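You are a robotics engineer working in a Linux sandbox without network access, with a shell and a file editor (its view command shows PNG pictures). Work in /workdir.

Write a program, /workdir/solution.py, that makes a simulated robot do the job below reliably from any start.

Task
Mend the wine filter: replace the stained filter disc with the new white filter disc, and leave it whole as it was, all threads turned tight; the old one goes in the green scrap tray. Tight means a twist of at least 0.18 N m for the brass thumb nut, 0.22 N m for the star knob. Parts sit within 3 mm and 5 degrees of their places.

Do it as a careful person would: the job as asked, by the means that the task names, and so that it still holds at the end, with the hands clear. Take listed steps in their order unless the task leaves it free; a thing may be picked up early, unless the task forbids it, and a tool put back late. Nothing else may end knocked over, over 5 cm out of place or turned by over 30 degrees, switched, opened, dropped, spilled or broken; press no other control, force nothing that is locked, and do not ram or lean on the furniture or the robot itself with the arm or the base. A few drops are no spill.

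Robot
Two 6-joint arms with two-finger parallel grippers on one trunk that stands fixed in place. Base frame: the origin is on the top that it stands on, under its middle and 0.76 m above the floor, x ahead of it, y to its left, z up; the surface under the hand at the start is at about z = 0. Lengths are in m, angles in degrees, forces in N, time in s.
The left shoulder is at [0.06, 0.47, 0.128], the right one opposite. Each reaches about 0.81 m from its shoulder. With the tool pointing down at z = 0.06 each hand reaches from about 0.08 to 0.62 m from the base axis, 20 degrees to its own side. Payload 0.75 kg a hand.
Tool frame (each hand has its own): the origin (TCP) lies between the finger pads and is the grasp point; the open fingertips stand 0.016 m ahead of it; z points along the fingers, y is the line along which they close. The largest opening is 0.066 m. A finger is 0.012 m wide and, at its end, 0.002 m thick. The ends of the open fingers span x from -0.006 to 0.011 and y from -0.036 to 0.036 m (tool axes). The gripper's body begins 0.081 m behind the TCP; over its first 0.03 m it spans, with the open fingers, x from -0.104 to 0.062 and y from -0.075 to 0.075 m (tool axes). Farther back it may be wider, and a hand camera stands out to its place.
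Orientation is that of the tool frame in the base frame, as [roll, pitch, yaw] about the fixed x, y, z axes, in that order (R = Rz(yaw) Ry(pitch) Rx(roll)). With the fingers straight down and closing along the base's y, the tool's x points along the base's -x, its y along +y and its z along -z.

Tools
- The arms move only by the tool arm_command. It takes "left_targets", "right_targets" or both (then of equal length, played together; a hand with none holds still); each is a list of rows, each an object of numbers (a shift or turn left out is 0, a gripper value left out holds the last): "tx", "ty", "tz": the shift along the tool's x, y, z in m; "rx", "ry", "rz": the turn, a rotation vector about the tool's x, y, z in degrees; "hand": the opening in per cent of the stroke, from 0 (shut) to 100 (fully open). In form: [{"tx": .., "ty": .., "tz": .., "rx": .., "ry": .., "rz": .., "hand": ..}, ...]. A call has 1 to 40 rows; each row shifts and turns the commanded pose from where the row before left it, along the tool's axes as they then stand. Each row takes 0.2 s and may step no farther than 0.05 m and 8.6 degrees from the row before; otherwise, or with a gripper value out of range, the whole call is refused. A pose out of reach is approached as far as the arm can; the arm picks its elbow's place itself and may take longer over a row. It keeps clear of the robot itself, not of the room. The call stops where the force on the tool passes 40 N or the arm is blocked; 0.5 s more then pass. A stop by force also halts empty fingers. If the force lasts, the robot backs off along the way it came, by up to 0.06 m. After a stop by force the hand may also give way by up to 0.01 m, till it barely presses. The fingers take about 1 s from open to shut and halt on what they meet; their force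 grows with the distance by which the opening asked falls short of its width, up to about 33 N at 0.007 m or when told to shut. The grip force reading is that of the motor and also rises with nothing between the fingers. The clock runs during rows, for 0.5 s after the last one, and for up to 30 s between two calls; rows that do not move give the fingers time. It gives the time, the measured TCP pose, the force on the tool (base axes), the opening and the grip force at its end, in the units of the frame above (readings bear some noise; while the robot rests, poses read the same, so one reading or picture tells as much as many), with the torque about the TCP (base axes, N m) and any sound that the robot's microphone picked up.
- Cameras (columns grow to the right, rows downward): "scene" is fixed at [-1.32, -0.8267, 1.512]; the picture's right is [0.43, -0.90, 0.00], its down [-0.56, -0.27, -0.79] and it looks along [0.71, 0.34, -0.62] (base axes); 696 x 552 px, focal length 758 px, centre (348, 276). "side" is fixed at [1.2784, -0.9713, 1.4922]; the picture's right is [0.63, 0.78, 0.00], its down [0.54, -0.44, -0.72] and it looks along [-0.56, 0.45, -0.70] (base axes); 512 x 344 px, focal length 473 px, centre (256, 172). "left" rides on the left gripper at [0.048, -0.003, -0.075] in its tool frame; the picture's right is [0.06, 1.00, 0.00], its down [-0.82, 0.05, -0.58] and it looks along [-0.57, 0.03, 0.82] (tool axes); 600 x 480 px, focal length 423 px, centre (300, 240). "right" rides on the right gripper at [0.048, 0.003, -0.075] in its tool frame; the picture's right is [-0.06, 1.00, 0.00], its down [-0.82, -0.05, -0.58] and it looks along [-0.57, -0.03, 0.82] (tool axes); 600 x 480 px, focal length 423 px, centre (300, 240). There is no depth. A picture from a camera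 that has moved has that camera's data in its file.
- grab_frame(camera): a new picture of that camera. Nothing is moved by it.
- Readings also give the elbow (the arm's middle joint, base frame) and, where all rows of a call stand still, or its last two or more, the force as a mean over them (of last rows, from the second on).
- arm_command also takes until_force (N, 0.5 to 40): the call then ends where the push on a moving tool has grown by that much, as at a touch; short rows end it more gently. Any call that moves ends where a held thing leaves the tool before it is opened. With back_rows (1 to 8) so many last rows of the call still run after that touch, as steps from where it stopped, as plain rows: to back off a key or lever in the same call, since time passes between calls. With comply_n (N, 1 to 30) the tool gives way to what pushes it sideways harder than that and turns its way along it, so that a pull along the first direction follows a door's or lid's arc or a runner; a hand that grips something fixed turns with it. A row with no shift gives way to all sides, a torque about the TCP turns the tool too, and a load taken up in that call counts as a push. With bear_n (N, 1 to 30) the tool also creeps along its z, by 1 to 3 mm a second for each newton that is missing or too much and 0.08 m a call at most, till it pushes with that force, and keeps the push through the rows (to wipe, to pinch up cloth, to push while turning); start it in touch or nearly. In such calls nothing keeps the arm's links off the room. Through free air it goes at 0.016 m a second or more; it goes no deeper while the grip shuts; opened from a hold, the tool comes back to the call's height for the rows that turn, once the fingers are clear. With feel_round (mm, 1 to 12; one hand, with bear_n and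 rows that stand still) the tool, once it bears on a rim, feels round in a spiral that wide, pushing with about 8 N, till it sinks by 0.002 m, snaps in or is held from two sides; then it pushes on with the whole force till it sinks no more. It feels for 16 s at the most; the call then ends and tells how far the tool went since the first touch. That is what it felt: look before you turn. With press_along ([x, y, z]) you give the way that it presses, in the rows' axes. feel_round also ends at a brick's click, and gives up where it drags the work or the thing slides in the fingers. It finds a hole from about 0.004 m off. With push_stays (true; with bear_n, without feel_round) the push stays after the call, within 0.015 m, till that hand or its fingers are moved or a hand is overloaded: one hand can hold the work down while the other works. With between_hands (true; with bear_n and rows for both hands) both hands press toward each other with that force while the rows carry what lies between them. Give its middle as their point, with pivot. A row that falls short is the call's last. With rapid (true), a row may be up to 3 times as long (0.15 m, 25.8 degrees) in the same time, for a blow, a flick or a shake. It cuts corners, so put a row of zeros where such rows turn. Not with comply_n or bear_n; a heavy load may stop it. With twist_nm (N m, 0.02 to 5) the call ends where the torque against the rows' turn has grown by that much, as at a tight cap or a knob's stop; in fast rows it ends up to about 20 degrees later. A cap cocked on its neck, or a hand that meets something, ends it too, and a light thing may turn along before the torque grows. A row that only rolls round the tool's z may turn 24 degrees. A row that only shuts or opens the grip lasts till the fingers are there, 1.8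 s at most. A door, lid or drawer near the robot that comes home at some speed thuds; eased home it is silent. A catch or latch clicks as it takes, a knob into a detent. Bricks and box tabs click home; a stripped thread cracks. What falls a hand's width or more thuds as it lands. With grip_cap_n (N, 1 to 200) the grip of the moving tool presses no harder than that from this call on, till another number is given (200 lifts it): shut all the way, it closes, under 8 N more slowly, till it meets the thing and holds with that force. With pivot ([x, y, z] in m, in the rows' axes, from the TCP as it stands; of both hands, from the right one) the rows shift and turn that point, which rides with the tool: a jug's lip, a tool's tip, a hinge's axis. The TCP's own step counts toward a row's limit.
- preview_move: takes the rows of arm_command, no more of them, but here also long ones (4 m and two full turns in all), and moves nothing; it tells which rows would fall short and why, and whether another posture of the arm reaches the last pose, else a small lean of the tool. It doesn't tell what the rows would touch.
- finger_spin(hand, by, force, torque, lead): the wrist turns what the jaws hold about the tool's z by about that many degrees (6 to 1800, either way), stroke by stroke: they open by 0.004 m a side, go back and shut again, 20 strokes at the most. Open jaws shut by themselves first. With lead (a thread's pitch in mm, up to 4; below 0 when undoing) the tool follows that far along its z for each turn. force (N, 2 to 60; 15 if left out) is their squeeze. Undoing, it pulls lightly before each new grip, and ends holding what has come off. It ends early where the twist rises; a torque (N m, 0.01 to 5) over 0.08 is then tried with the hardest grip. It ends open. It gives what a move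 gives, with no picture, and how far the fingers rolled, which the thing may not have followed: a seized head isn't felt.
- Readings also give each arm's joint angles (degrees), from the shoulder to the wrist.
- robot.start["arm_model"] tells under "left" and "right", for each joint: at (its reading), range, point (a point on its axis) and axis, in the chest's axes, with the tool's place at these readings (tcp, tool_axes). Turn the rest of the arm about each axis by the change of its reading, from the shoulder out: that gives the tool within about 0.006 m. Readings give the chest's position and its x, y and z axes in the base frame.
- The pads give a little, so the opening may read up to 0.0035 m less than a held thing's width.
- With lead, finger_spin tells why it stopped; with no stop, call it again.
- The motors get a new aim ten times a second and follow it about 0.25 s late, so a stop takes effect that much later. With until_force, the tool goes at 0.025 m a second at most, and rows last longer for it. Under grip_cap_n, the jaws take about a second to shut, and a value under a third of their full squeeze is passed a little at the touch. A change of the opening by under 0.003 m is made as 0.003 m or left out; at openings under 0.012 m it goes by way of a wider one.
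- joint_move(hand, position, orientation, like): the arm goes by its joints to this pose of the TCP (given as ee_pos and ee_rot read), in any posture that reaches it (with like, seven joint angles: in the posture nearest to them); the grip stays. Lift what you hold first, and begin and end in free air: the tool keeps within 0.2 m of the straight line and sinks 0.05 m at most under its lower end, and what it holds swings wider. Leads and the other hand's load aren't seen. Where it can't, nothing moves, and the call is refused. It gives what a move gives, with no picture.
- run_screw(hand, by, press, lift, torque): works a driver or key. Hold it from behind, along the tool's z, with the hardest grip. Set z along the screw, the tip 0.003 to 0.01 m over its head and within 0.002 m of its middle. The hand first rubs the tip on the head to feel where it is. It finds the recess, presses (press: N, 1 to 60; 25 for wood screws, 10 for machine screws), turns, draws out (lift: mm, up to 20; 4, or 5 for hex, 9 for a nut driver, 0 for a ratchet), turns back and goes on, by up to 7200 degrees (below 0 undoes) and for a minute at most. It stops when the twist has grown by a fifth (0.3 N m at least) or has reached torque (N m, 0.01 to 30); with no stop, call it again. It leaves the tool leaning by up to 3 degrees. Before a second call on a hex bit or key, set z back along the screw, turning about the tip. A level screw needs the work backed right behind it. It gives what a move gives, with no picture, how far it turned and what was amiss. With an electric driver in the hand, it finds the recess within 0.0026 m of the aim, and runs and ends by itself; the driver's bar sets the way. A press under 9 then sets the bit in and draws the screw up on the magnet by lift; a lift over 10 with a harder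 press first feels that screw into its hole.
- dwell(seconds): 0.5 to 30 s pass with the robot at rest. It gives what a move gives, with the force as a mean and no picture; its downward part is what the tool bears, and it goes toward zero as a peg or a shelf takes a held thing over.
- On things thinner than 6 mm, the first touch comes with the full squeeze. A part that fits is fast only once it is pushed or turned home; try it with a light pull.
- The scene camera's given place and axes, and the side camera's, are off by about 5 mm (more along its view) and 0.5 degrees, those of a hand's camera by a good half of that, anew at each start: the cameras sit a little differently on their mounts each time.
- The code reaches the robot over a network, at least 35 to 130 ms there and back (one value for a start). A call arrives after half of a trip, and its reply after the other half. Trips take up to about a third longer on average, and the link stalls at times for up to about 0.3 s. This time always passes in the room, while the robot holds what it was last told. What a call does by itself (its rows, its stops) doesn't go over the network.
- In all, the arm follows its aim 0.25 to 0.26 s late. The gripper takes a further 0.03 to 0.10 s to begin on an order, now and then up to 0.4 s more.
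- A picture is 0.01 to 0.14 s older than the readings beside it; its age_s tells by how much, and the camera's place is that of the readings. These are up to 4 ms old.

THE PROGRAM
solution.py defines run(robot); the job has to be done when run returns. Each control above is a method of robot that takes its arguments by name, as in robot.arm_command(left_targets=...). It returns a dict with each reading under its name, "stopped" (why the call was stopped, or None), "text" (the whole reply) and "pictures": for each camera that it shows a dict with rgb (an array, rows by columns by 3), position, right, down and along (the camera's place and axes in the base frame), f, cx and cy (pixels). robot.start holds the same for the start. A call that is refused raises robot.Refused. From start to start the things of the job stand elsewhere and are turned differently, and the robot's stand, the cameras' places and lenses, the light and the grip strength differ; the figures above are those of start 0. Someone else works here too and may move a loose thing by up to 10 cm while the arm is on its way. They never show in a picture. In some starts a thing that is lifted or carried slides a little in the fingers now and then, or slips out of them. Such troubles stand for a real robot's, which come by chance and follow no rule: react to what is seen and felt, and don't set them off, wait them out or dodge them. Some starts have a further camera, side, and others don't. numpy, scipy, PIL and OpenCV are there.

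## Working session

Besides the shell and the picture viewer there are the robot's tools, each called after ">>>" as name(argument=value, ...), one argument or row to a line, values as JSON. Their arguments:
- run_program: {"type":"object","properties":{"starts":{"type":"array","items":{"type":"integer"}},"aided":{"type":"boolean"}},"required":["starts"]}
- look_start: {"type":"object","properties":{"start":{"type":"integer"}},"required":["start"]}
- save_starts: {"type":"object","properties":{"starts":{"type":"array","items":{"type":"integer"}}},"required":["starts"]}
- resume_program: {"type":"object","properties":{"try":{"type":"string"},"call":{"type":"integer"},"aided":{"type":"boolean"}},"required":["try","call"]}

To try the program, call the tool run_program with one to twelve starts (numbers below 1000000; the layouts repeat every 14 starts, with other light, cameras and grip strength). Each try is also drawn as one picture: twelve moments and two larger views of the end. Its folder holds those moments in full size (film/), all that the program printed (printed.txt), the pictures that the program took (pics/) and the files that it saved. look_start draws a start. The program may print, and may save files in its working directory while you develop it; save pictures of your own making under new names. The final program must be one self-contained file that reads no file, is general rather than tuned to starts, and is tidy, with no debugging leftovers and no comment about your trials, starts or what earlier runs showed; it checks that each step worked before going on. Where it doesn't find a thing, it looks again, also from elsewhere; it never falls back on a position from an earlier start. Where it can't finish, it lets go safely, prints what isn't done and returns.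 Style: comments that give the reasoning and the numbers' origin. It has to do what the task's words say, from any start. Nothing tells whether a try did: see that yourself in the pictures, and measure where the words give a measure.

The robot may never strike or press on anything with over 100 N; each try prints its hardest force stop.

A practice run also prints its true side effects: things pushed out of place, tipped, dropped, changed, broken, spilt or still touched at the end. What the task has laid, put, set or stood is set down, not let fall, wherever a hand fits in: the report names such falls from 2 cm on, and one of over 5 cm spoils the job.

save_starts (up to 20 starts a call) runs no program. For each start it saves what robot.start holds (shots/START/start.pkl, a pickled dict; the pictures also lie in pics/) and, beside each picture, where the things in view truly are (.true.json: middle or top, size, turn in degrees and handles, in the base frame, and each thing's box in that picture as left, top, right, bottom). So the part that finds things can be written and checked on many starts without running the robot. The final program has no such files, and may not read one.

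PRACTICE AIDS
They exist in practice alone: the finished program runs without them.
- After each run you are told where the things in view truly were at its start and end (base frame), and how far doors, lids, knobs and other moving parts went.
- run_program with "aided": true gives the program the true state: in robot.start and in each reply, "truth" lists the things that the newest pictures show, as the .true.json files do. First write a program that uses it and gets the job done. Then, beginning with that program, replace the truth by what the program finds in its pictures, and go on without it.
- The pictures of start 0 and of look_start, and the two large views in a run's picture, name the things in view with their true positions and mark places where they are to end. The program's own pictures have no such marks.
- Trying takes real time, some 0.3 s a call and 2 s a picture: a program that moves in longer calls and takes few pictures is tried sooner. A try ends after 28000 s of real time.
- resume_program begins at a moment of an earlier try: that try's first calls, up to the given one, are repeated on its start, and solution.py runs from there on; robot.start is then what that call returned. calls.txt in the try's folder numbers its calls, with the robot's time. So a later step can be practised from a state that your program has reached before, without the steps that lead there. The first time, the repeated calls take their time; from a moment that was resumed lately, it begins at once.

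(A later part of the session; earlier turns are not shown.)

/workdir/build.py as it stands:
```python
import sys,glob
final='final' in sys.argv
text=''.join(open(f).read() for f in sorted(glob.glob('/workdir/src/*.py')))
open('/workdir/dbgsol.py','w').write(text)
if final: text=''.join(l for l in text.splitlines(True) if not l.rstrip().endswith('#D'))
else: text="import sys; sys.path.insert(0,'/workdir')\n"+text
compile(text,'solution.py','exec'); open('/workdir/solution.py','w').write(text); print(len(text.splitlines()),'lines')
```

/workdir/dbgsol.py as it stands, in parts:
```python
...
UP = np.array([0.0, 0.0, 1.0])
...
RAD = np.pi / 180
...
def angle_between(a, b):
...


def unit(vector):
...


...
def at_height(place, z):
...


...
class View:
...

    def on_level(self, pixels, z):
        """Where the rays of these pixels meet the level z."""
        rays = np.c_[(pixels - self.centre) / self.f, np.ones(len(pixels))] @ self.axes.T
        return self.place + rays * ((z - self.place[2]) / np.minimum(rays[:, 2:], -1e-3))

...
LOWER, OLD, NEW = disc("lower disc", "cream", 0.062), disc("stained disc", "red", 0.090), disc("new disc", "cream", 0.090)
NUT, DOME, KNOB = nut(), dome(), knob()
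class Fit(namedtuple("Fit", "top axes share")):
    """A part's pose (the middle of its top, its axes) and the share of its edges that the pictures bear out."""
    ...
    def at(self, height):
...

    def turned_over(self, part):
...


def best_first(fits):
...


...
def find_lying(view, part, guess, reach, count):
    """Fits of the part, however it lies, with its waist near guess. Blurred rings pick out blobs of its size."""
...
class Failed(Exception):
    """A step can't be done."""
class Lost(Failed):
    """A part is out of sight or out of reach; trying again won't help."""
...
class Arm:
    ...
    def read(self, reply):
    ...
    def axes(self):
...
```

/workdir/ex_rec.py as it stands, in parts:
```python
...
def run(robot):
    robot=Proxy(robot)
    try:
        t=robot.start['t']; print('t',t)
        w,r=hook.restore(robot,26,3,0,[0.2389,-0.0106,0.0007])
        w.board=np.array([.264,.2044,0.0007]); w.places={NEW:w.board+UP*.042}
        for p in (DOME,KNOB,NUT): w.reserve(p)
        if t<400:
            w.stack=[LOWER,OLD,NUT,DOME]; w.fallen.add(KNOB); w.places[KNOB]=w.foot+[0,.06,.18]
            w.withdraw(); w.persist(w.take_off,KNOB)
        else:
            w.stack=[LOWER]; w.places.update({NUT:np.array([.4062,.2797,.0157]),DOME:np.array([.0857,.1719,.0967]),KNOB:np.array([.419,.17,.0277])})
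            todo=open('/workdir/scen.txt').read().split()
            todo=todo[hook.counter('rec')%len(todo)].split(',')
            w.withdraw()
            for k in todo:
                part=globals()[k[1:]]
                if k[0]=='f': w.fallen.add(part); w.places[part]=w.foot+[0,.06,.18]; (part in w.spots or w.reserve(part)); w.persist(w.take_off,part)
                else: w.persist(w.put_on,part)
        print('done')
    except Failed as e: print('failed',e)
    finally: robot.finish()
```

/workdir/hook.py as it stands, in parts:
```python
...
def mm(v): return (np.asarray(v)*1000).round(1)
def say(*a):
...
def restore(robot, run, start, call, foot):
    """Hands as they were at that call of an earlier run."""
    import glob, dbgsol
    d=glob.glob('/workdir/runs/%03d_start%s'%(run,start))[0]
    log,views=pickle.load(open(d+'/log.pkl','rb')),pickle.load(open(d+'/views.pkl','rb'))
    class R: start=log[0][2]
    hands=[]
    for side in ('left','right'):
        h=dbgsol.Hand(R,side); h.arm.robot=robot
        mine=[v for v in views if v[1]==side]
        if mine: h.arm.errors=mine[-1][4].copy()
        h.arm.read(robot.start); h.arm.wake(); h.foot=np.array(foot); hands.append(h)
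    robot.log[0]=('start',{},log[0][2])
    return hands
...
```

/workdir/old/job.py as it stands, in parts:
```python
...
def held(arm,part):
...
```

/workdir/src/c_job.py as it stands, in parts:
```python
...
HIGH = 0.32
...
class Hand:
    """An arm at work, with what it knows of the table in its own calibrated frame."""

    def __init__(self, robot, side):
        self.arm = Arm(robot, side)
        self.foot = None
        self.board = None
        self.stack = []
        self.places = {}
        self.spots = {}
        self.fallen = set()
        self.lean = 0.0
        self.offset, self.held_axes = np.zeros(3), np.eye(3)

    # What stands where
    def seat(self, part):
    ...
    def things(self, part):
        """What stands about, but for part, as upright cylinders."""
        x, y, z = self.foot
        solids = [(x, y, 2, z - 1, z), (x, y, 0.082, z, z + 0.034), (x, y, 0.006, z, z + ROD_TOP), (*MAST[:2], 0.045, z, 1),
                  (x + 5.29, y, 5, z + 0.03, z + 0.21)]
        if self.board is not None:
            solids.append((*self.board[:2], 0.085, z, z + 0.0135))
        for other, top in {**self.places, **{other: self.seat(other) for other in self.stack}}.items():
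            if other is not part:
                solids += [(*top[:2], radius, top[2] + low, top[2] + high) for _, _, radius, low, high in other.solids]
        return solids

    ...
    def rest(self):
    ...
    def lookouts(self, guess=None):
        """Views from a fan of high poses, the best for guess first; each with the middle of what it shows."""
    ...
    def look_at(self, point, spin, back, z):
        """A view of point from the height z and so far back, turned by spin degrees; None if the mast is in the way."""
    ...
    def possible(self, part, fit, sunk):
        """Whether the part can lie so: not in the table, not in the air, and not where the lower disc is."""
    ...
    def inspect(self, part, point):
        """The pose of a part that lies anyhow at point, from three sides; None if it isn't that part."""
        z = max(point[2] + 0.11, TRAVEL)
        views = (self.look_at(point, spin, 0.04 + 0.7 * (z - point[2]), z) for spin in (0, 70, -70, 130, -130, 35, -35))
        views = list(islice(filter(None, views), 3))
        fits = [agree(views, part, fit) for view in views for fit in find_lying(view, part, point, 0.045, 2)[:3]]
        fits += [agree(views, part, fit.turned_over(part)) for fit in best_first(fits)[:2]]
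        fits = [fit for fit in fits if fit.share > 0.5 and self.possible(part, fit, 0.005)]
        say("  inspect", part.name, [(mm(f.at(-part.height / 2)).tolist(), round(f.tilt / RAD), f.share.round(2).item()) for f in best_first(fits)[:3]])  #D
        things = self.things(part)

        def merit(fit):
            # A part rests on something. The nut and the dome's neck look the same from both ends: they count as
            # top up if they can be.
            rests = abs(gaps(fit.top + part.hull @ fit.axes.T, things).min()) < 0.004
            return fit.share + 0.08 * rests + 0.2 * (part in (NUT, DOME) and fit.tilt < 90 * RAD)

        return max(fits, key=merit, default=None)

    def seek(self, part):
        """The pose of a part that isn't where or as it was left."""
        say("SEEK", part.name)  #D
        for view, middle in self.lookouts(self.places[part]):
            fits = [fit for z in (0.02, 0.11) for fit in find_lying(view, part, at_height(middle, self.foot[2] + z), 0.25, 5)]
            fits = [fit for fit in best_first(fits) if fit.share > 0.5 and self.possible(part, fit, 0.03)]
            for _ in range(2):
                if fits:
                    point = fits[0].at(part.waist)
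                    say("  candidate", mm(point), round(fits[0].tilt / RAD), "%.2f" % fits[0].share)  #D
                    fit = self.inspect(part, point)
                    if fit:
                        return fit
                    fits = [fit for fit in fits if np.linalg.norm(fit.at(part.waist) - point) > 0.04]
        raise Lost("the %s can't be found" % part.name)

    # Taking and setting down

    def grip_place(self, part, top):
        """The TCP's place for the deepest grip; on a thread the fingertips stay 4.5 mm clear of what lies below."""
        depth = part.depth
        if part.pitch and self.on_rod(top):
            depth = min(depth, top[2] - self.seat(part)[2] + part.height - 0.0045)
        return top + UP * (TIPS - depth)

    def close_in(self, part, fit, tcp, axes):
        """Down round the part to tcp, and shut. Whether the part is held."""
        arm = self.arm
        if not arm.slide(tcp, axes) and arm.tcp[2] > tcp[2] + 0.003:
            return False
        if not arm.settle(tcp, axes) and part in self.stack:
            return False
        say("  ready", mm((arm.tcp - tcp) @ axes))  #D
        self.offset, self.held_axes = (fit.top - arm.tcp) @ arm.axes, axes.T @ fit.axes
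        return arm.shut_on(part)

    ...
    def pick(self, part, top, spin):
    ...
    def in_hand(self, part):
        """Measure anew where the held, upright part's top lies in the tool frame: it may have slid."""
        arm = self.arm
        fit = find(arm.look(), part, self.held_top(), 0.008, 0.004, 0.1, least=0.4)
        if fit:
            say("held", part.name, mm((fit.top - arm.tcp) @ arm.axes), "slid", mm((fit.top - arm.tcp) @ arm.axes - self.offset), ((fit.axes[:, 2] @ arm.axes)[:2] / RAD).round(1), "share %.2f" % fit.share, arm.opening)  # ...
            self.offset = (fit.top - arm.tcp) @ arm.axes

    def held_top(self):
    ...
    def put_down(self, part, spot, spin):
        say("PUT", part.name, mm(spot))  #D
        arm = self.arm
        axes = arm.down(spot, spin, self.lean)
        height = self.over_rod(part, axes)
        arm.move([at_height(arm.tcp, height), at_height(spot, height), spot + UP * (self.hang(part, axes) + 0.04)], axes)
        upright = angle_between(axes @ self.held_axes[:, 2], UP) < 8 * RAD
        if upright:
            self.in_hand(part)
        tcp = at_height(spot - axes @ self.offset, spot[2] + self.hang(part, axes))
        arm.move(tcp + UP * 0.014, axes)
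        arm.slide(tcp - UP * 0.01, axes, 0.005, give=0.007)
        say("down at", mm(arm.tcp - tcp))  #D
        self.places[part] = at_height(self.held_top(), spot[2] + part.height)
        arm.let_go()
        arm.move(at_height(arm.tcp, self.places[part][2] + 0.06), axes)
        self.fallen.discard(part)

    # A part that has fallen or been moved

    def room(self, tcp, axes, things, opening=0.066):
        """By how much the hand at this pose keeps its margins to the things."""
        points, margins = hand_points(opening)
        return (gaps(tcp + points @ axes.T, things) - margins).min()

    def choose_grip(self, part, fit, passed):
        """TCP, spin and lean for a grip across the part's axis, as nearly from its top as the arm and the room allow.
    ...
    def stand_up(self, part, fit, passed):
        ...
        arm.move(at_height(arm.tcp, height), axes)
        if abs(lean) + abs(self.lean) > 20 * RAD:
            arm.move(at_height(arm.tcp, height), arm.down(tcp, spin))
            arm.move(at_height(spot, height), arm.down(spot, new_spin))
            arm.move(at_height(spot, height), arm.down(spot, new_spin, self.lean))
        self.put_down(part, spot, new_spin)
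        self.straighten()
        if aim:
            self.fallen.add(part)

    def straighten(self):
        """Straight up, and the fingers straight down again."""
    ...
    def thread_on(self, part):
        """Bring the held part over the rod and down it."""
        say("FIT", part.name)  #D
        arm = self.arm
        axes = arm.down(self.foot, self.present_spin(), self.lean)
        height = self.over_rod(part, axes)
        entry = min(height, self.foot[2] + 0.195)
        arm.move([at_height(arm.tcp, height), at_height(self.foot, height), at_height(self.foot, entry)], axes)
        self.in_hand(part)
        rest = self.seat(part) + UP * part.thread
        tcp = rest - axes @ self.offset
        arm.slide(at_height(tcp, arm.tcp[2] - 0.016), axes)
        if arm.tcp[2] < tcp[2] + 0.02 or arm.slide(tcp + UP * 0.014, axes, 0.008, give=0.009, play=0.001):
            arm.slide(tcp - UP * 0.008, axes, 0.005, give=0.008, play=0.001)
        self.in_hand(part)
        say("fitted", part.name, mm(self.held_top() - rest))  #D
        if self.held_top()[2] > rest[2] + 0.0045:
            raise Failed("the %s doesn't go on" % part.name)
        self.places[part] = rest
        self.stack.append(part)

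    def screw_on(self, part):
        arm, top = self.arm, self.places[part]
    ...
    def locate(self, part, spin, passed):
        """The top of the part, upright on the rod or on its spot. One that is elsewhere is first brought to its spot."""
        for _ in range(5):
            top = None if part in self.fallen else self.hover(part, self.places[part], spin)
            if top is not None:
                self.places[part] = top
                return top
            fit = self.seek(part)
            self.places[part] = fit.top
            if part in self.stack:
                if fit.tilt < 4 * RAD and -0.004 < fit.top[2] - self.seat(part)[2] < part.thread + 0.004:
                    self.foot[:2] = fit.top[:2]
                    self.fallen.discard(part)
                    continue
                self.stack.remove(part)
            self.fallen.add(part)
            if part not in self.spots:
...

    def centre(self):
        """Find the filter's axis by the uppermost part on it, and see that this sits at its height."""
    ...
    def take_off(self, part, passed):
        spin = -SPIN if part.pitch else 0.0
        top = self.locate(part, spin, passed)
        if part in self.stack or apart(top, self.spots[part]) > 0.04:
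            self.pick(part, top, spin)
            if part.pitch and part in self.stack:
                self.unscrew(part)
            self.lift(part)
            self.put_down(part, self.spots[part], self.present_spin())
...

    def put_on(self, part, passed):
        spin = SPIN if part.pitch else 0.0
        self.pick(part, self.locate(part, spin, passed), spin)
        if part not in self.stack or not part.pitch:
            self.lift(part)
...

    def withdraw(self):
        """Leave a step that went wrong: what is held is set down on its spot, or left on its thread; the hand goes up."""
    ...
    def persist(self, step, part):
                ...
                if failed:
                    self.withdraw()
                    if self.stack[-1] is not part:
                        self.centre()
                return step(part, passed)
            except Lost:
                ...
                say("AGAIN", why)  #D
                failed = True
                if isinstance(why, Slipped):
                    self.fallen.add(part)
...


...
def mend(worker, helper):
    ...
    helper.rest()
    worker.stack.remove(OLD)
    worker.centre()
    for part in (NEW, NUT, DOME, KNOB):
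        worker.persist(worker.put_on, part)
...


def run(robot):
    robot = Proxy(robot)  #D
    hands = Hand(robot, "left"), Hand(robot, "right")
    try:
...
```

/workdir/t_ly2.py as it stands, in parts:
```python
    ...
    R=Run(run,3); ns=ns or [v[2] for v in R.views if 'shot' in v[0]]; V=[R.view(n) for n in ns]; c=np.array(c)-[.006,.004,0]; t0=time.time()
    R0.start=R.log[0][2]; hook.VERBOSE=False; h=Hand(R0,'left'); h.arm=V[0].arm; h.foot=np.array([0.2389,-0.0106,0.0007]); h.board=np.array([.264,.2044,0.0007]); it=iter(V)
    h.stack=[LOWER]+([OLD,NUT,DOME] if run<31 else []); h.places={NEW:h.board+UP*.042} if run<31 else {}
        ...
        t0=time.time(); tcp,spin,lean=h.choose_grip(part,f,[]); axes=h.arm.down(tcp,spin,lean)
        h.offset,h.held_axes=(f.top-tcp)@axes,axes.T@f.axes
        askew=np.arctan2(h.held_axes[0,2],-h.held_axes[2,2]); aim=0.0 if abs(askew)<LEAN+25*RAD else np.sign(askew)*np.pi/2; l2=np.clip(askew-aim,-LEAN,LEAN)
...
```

View /workdir/v/a.png

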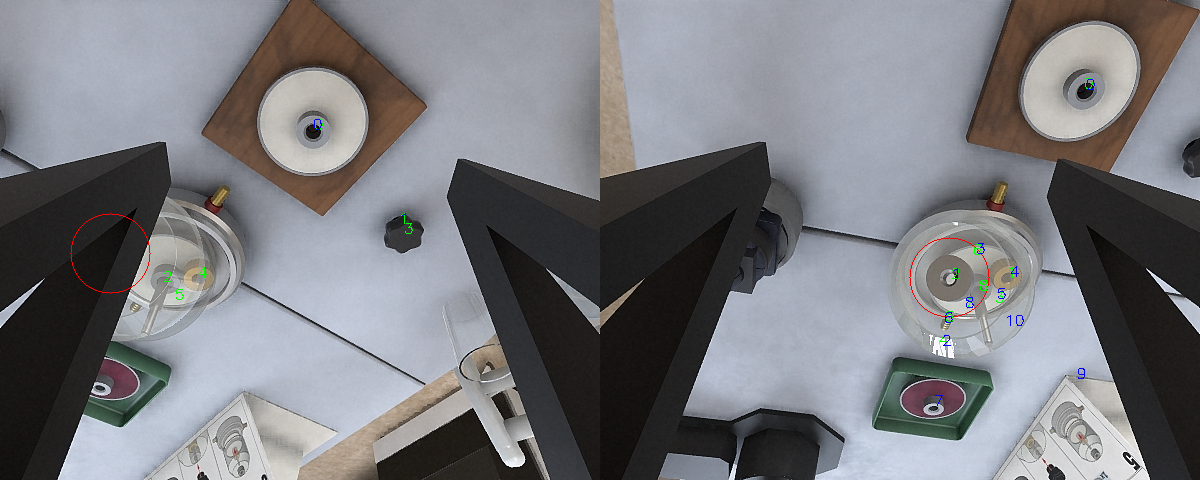

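```bash
cd /workdir && python3 - <<'E'
s=open('src/c_job.py').read()
def rep(a,b,n=1):
    global s
    assert s.count(a)>=1,a
    assert n==0 or s.count(a)==n,(a,s.count(a))
    s=s.replace(a,b)
rep("        self.fallen = set()\n","        self.astray = {}\n")
rep("        self.offset, self.held_axes = np.zeros(3), np.eye(3)\n","        self.held = Fit(np.zeros(3), np.eye(3), 0.0)\n")
rep("self.offset, self.held_axes = (fit.top - arm.tcp) @ arm.axes, axes.T @ fit.axes","self.held = Fit((fit.top - arm.tcp) @ arm.axes, axes.T @ fit.axes, fit.share)")
rep("self.offset = (fit.top - arm.tcp) @ arm.axes","self.held = self.held._replace(top=(fit.top - arm.tcp) @ arm.axes)")
rep("self.offset","self.held.top",0); rep("self.held_axes","self.held.axes",0)
rep("fit.share > 0.5 and self.possible(part, fit, 0.005)","fit.share > (0.65 if part is DOME else 0.55) and self.possible(part, fit, 0.005)")
rep('''            # A part rests on something. The nut and the dome's neck look the same from both ends: they count as
            # top up if they can be.
''','''            # A part rests on something. The nut and the dome's neck look the same from both ends: they count as
            # lying the way they were last known to, if they can.
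''')
rep("and fit.tilt < 90 * RAD)","and fit.axes[:, 2] @ self.astray.get(part, UP) > 0)")
a=s.index("        for view, middle in self.lookouts(self.places[part]):"); b=s.index("    # Taking and setting down")
s=s[:a]+'''        guess = self.places[part]
        known = [self.seat(other) if other in self.stack else self.places[other] for other in {*self.stack, *self.places} - {part}]
        aimed = ((self.look_at(guess, spin, 0.11, HIGH), guess) for spin in (0, 80, -80))
        for view, middle in chain(aimed, self.lookouts(guess)):
            if view is None:
                continue
            fits = [fit for z in (0.02, 0.11) for fit in find_lying(view, part, at_height(middle, self.foot[2] + z), 0.25, 6)]
            fits = [fit for fit in best_first(fits) if fit.share > 0.55 and self.possible(part, fit, 0.02)]
            # By its edges alone the dome's neck is easily taken for a hub, the nut or the knob in the same line of sight.
            passed = list(known) if part is DOME else []
            for fit in fits:
                point = fit.at(part.waist)
                if len(passed) < len(known) * (part is DOME) + 2 and all(view.off_ray(other, point) > 0.015 for other in passed):
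                    say("  candidate", mm(point), round(fit.tilt / RAD), "%.2f" % fit.share)  #D
                    passed.append(point)
                    fit = self.inspect(part, point)
                    if fit:
                        return fit
        raise Lost("the %s can't be found" % part.name)

'''+s[b:]
rep('''        upright = angle_between(axes @ self.held.axes[:, 2], UP) < 8 * RAD
        if upright:
''','''        axis = axes @ self.held.axes[:, 2]
        if angle_between(axis, UP) < 8 * RAD:
''')
rep('''        self.fallen.discard(part)

''','''        self.astray[part] = axis
        if angle_between(axis, UP) < 30 * RAD:
            del self.astray[part]

''')
rep('''        if aim:
            self.fallen.add(part)
''','')
rep('''            raise Failed("the %s doesn't go on" % part.name)
''','''            raise Failed("the %s doesn't go on" % part.name)
        if part is NUT and self.held_top()[2] < rest[2] - 0.005:
            self.held = self.held.turned_over(part)
            raise Failed("the %s is upside down" % part.name)
''')
rep("None if part in self.fallen else","None if part in self.astray else")
rep("                    self.fallen.discard(part)\n","                    self.astray.pop(part, None)\n")
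rep("            self.fallen.add(part)\n            if part not in self.spots","            self.astray[part] = fit.axes[:, 2]\n            if part not in self.spots")
rep("self.fallen.add(part)\n                    self.places[part] = self.held_top()","self.astray[part], self.places[part] = UP, self.held_top()")
assert 'fallen' not in s.replace('has fallen','')
open('src/c_job.py','w').write(s)
s=open('src/a_vision.py').read()
rep('''    def on_level(self''','''    def off_ray(self, point, other):
        """How far point lies from the line of sight to other."""
        return np.linalg.norm(np.cross(point - self.place, unit(other - self.place)))

    def on_level(self''')
open('src/a_vision.py','w').write(s)
s=open('ex_rec.py').read().replace("w.fallen.add(KNOB)","w.astray[KNOB]=UP").replace("w.fallen.add(part)","w.astray[part]=UP"); open('ex_rec.py','w').write(s)
E
python3 build.py; python3 -m pyflakes dbgsol.py 2>&1 | head; sed -i 's/h.offset,h.held_axes=(f.top-tcp)@axes,axes.T@f.axes/h.held=Fit((f.top-tcp)@axes,axes.T@f.axes,1)/; s/h.held_axes/h.held.axes/g' t_ly2.py; python3 t_ly2.py | cut -c1-70 | tail -13
```

```text
1318 lines
python3.13: No module named pyflakes
27 star knob 90 |  d[0 3 4] t83 s0.71 0.5s spin 53 lean -45 askew 38 p
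28 star knob 0 |  d[0 0 1] t0 s0.69 1.5s spin 8 lean 0 askew 0 past 13
29 star knob 180 |  d[0 0 1] t179 s0.68 1.0s spin -32 lean -45 askew 1
30 star knob 0 |  d[0 1 1] t0 s0.80 1.0s spin -22 lean 0 askew -0 past
32 thumb nut 169 |  d[0 0 1] t11 s0.74 0.8s spin -22 lean 0 askew 11 p
32 new disc 62 |  d[0 0 1] t63 s0.88 1.7s spin -3 lean -34 askew 29 pa
32 dome 180 |  d[0 0 5] t179 s0.79 0.9s the dome lies where the hand c
32 star knob 180 |  d[0 0 0] t180 s0.70 1.0s spin -88 lean 34 askew -1
33 thumb nut 11 |  d[0 0 0] t10 s0.74 0.8s spin -52 lean 0 askew 10 pa
33 dome 49 |  d[0 0 1] t49 s0.87 1.0s spin 21 lean -45 askew 4 past 6 
33 new disc 180 |  d[ 0  0 -1] t180 s0.89 1.1s the new disc lies where
33 star knob 180 |  None 1.2s 
{'dome': array([ 85.9, 171.7,   0.7]), 'star knob': array([419.2, 169.
```

```bash
cd /workdir && python3 - <<'E'
s=open('src/c_job.py').read()
def rep(a,b,n=1):
    global s
    assert s.count(a)==n,(a,s.count(a))
    s=s.replace(a,b)
rep('''                    self.withdraw()
                    if self.stack[-1] is not part:
                        self.centre()
''','''                    self.withdraw()
''')
rep('''                failed = True
''','''                failed, self.centred = True, False
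''')
rep('''                self.places[part] = top
                return
        raise Failed("the %s isn't seen''','''                self.places[part], self.centred = top, True
                return
        raise Failed("the %s isn't seen''')
rep('''        self.pick(part, self.locate(part, spin, passed), spin)
''','''        top = self.locate(part, spin, passed)
        if part not in self.stack and not self.centred:
            self.centre()
            top = self.locate(part, spin, passed)
        self.pick(part, top, spin)
''')
rep("    def __init__(self, robot, side):\n        self.arm = Arm(robot, side)\n        self.foot = None\n","    def __init__(self, robot, side, far):\n        self.arm = Arm(robot, side)\n        self.far = far\n        self.foot, self.centred = None, False\n")
rep("(x + 5.29, y, 5,","(x + self.far + 5, y, 5,")
rep('Hand(robot, "left"), Hand(robot, "right")','Hand(robot, "left", 0.29), Hand(robot, "right", 0.2)')
rep("    worker.stack.remove(OLD)\n","    worker.stack.remove(OLD)\n    worker.places.pop(OLD, None)\n")
open('src/c_job.py','w').write(s)
E
sed -i "s/dbgsol.Hand(R,side)/dbgsol.Hand(R,side,0.29 if side=='left' else 0.2)/" hook.py; sed -i "s/Hand(R0,'left')/Hand(R0,'left',0.29)/" t_ly2.py; python3 build.py
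```

```text
1322 lines
```

>>> run_program(
  starts=[1,2,4],
  aided=true,
)

```text
start 1: the program ran to its end; ended at 1033 s after 786 calls; force stops 0; side effects: none; picture: runs/039_start1/film.png
truly, at the start (base frame, m): white filter disc middle [0.245, -0.007, 0.048], turned -90.0 degrees; white filter disc middle [0.27, 0.208, 0.028], turned -90.0 degrees; filter dome middle [0.245, -0.007, 0.078], turned -90.0 degrees; brass thumb nut middle [0.245, -0.007, 0.097], turned -90.0 degrees; star knob middle [0.245, -0.007, 0.14], turned -90.0 degrees; stained filter disc middle [0.245, -0.007, 0.076], turned -90.0 degrees; green scrap tray top [0.314, -0.229, 0.004], turned -102.0 degrees; wine filter base middle [0.245, -0.007, 0.067], turned -90.0 degrees; disc board middle [0.27, 0.208, 0.015], turned -90.0 degrees; scrap tray middle [0.314, -0.229, 0.014], turned -102.0 degrees; glass middle [0.603, 0.15, 0.045], turned -170.0 degrees; water carafe middle [0.61, 0.278, 0.105], turned 180.0 degrees
truly, at the end (base frame, m): white filter disc middle [0.248, -0.004, 0.048], turned -87.0 degrees; white filter disc middle [0.248, -0.003, 0.076], turned -107.0 degrees; filter dome middle [0.247, -0.003, 0.078], turned -85.0 degrees; brass thumb nut middle [0.248, -0.004, 0.097], turned 30.0 degrees; star knob middle [0.248, -0.004, 0.139], turned 26.0 degrees; stained filter disc middle [0.322, -0.222, 0.018], turned -117.0 degrees; green scrap tray top [0.314, -0.229, 0.004], turned -102.0 degrees; wine filter leaflet middle [0.54, -0.415, 0.133], turned -89.0 degrees; scrap tray middle [0.314, -0.229, 0.014], turned -102.0 degrees; orange middle [0.52, 0.463, 0.038], turned -178.0 degrees; disc board middle [0.269, 0.21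, 0.015], turned -90.0 degrees; fruit bowl middle [0.555, 0.453, 0.036], turned 180.0 degrees; apple middle [0.592, 0.454, 0.037], turned -179.0 degrees; water carafe middle [0.61, 0.278, 0.105], turned 180.0 degrees
The filter is mended.

start 2: the program ran to its end; ended at 1018 s after 751 calls; force stops 0; side effects: none; picture: runs/039_start2/film.png
truly, at the start (base frame, m): white filter disc middle [0.245, -0.007, 0.048], turned -90.0 degrees; white filter disc middle [0.27, 0.208, 0.028], turned -90.0 degrees; filter dome middle [0.245, -0.007, 0.078], turned -90.0 degrees; brass thumb nut middle [0.245, -0.007, 0.097], turned -90.0 degrees; star knob middle [0.245, -0.007, 0.14], turned -90.0 degrees; stained filter disc middle [0.245, -0.007, 0.076], turned -90.0 degrees; green scrap tray top [0.302, -0.224, 0.004], turned -81.0 degrees; wine filter base middle [0.245, -0.007, 0.067], turned -90.0 degrees; scrap tray middle [0.302, -0.224, 0.014], turned -81.0 degrees; disc board middle [0.27, 0.208, 0.015], turned -90.0 degrees; glass middle [0.598, 0.129, 0.045], turned 169.0 degrees; water carafe middle [0.61, 0.278, 0.105], turned 180.0 degrees
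truly, at the end (base frame, m): white filter disc middle [0.247, -0.006, 0.048], turned -89.0 degrees; white filter disc middle [0.246, -0.006, 0.076], turned -109.0 degrees; filter dome middle [0.246, -0.005, 0.078], turned -83.0 degrees; brass thumb nut middle [0.246, -0.005, 0.097], turned 28.0 degrees; star knob middle [0.246, -0.005, 0.139], turned 23.0 degrees; stained filter disc middle [0.305, -0.218, 0.018], turned -114.0 degrees; green scrap tray top [0.302, -0.224, 0.004], turned -81.0 degrees; wine filter leaflet middle [0.549, -0.402, 0.133], turned -94.0 degrees; orange middle [0.503, 0.466, 0.038], turned -177.0 degrees; scrap tray middle [0.302, -0.224, 0.014], turned -81.0 degrees; disc board middle [0.269, 0.209, 0.015], turned -90.0 degrees; fruit bowl middle [0.539, 0.456, 0.036], turned -180.0 degrees; apple middle [0.576, 0.458, 0.037], turned -179.0 degrees; water carafe middle [0.61, 0.278, 0.105], turned 180.0 degrees
The filter is mended.

start 4: the program ran to its end; ended at 1006 s after 757 calls; force stops 0; side effects: none; picture: runs/039_start4/film.png
truly, at the start (base frame, m): white filter disc middle [0.245, -0.007, 0.048], turned -90.0 degrees; white filter disc middle [0.27, 0.208, 0.028], turned -90.0 degrees; filter dome middle [0.245, -0.007, 0.078], turned -90.0 degrees; brass thumb nut middle [0.245, -0.007, 0.097], turned -90.0 degrees; star knob middle [0.245, -0.007, 0.14], turned -90.0 degrees; stained filter disc middle [0.245, -0.007, 0.076], turned -90.0 degrees; green scrap tray top [0.313, -0.248, 0.004], turned -80.0 degrees; wine filter base middle [0.245, -0.007, 0.067], turned -90.0 degrees; disc board middle [0.27, 0.208, 0.015], turned -90.0 degrees; scrap tray middle [0.313, -0.248,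 0.014], turned -80.0 degrees; glass middle [0.597, 0.13, 0.045], turned 156.0 degrees; water carafe middle [0.61, 0.278, 0.105], turned 180.0 degrees
truly, at the end (base frame, m): white filter disc middle [0.245, -0.007, 0.048], turned -91.0 degrees; white filter disc middle [0.246, -0.006, 0.076], turned -109.0 degrees; filter dome middle [0.245, -0.007, 0.078], turned -88.0 degrees; brass thumb nut middle [0.245, -0.007, 0.097], turned 26.0 degrees; star knob middle [0.245, -0.007, 0.139], turned 21.0 degrees; stained filter disc middle [0.319, -0.243, 0.018], turned -120.0 degrees; green scrap tray top [0.313, -0.248, 0.004], turned -80.0 degrees; wine filter leaflet middle [0.552, -0.424, 0.133], turned -90.0 degrees; scrap tray middle [0.313, -0.248, 0.014], turned -80.0 degrees; orange middle [0.52, 0.463, 0.038], turned -178.0 degrees; disc board middle [0.27, 0.208, 0.015], turned -90.0 degrees; fruit bowl middle [0.555, 0.453, 0.036], turned 180.0 degrees; apple middle [0.592, 0.454, 0.037], turned -179.0 degrees; water carafe middle [0.61, 0.278, 0.105], turned 180.0 degrees
The filter is mended.
```

```bash
cd /workdir; for r in runs/039*; do echo == $r; grep -E "EVENT|AGAIN|FAILED|SEEK|STAND|inspect|candidate|TIGHT|UNSET|# end" $r/dbg.txt | tr -s ' ' | cut -c1-200 | head -30; done
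```

```text
== runs/039_start1
562 743 TIGHT 0.56 [0.19, 0.16, 0.18, 0.17, 0.17]
778 1022 TIGHT 0.56 [0.16, 0.13, 0.15, 0.16]
785 1033 # end 
== runs/039_start2
563 762 TIGHT 0.55 [0.15, 0.15, 0.15, 0.17, 0.15]
742 1007 TIGHT 0.53 [0.16, 0.14, 0.11, 0.14, 0.13]
750 1018 # end 
== runs/039_start4
570 755 TIGHT 0.54 [0.1, 0.13, 0.05, 0.14, 0.15]
748 994 TIGHT 0.54 [0.11, 0.18, 0.15, 0.11, 0.16]
756 1006 # end 
```

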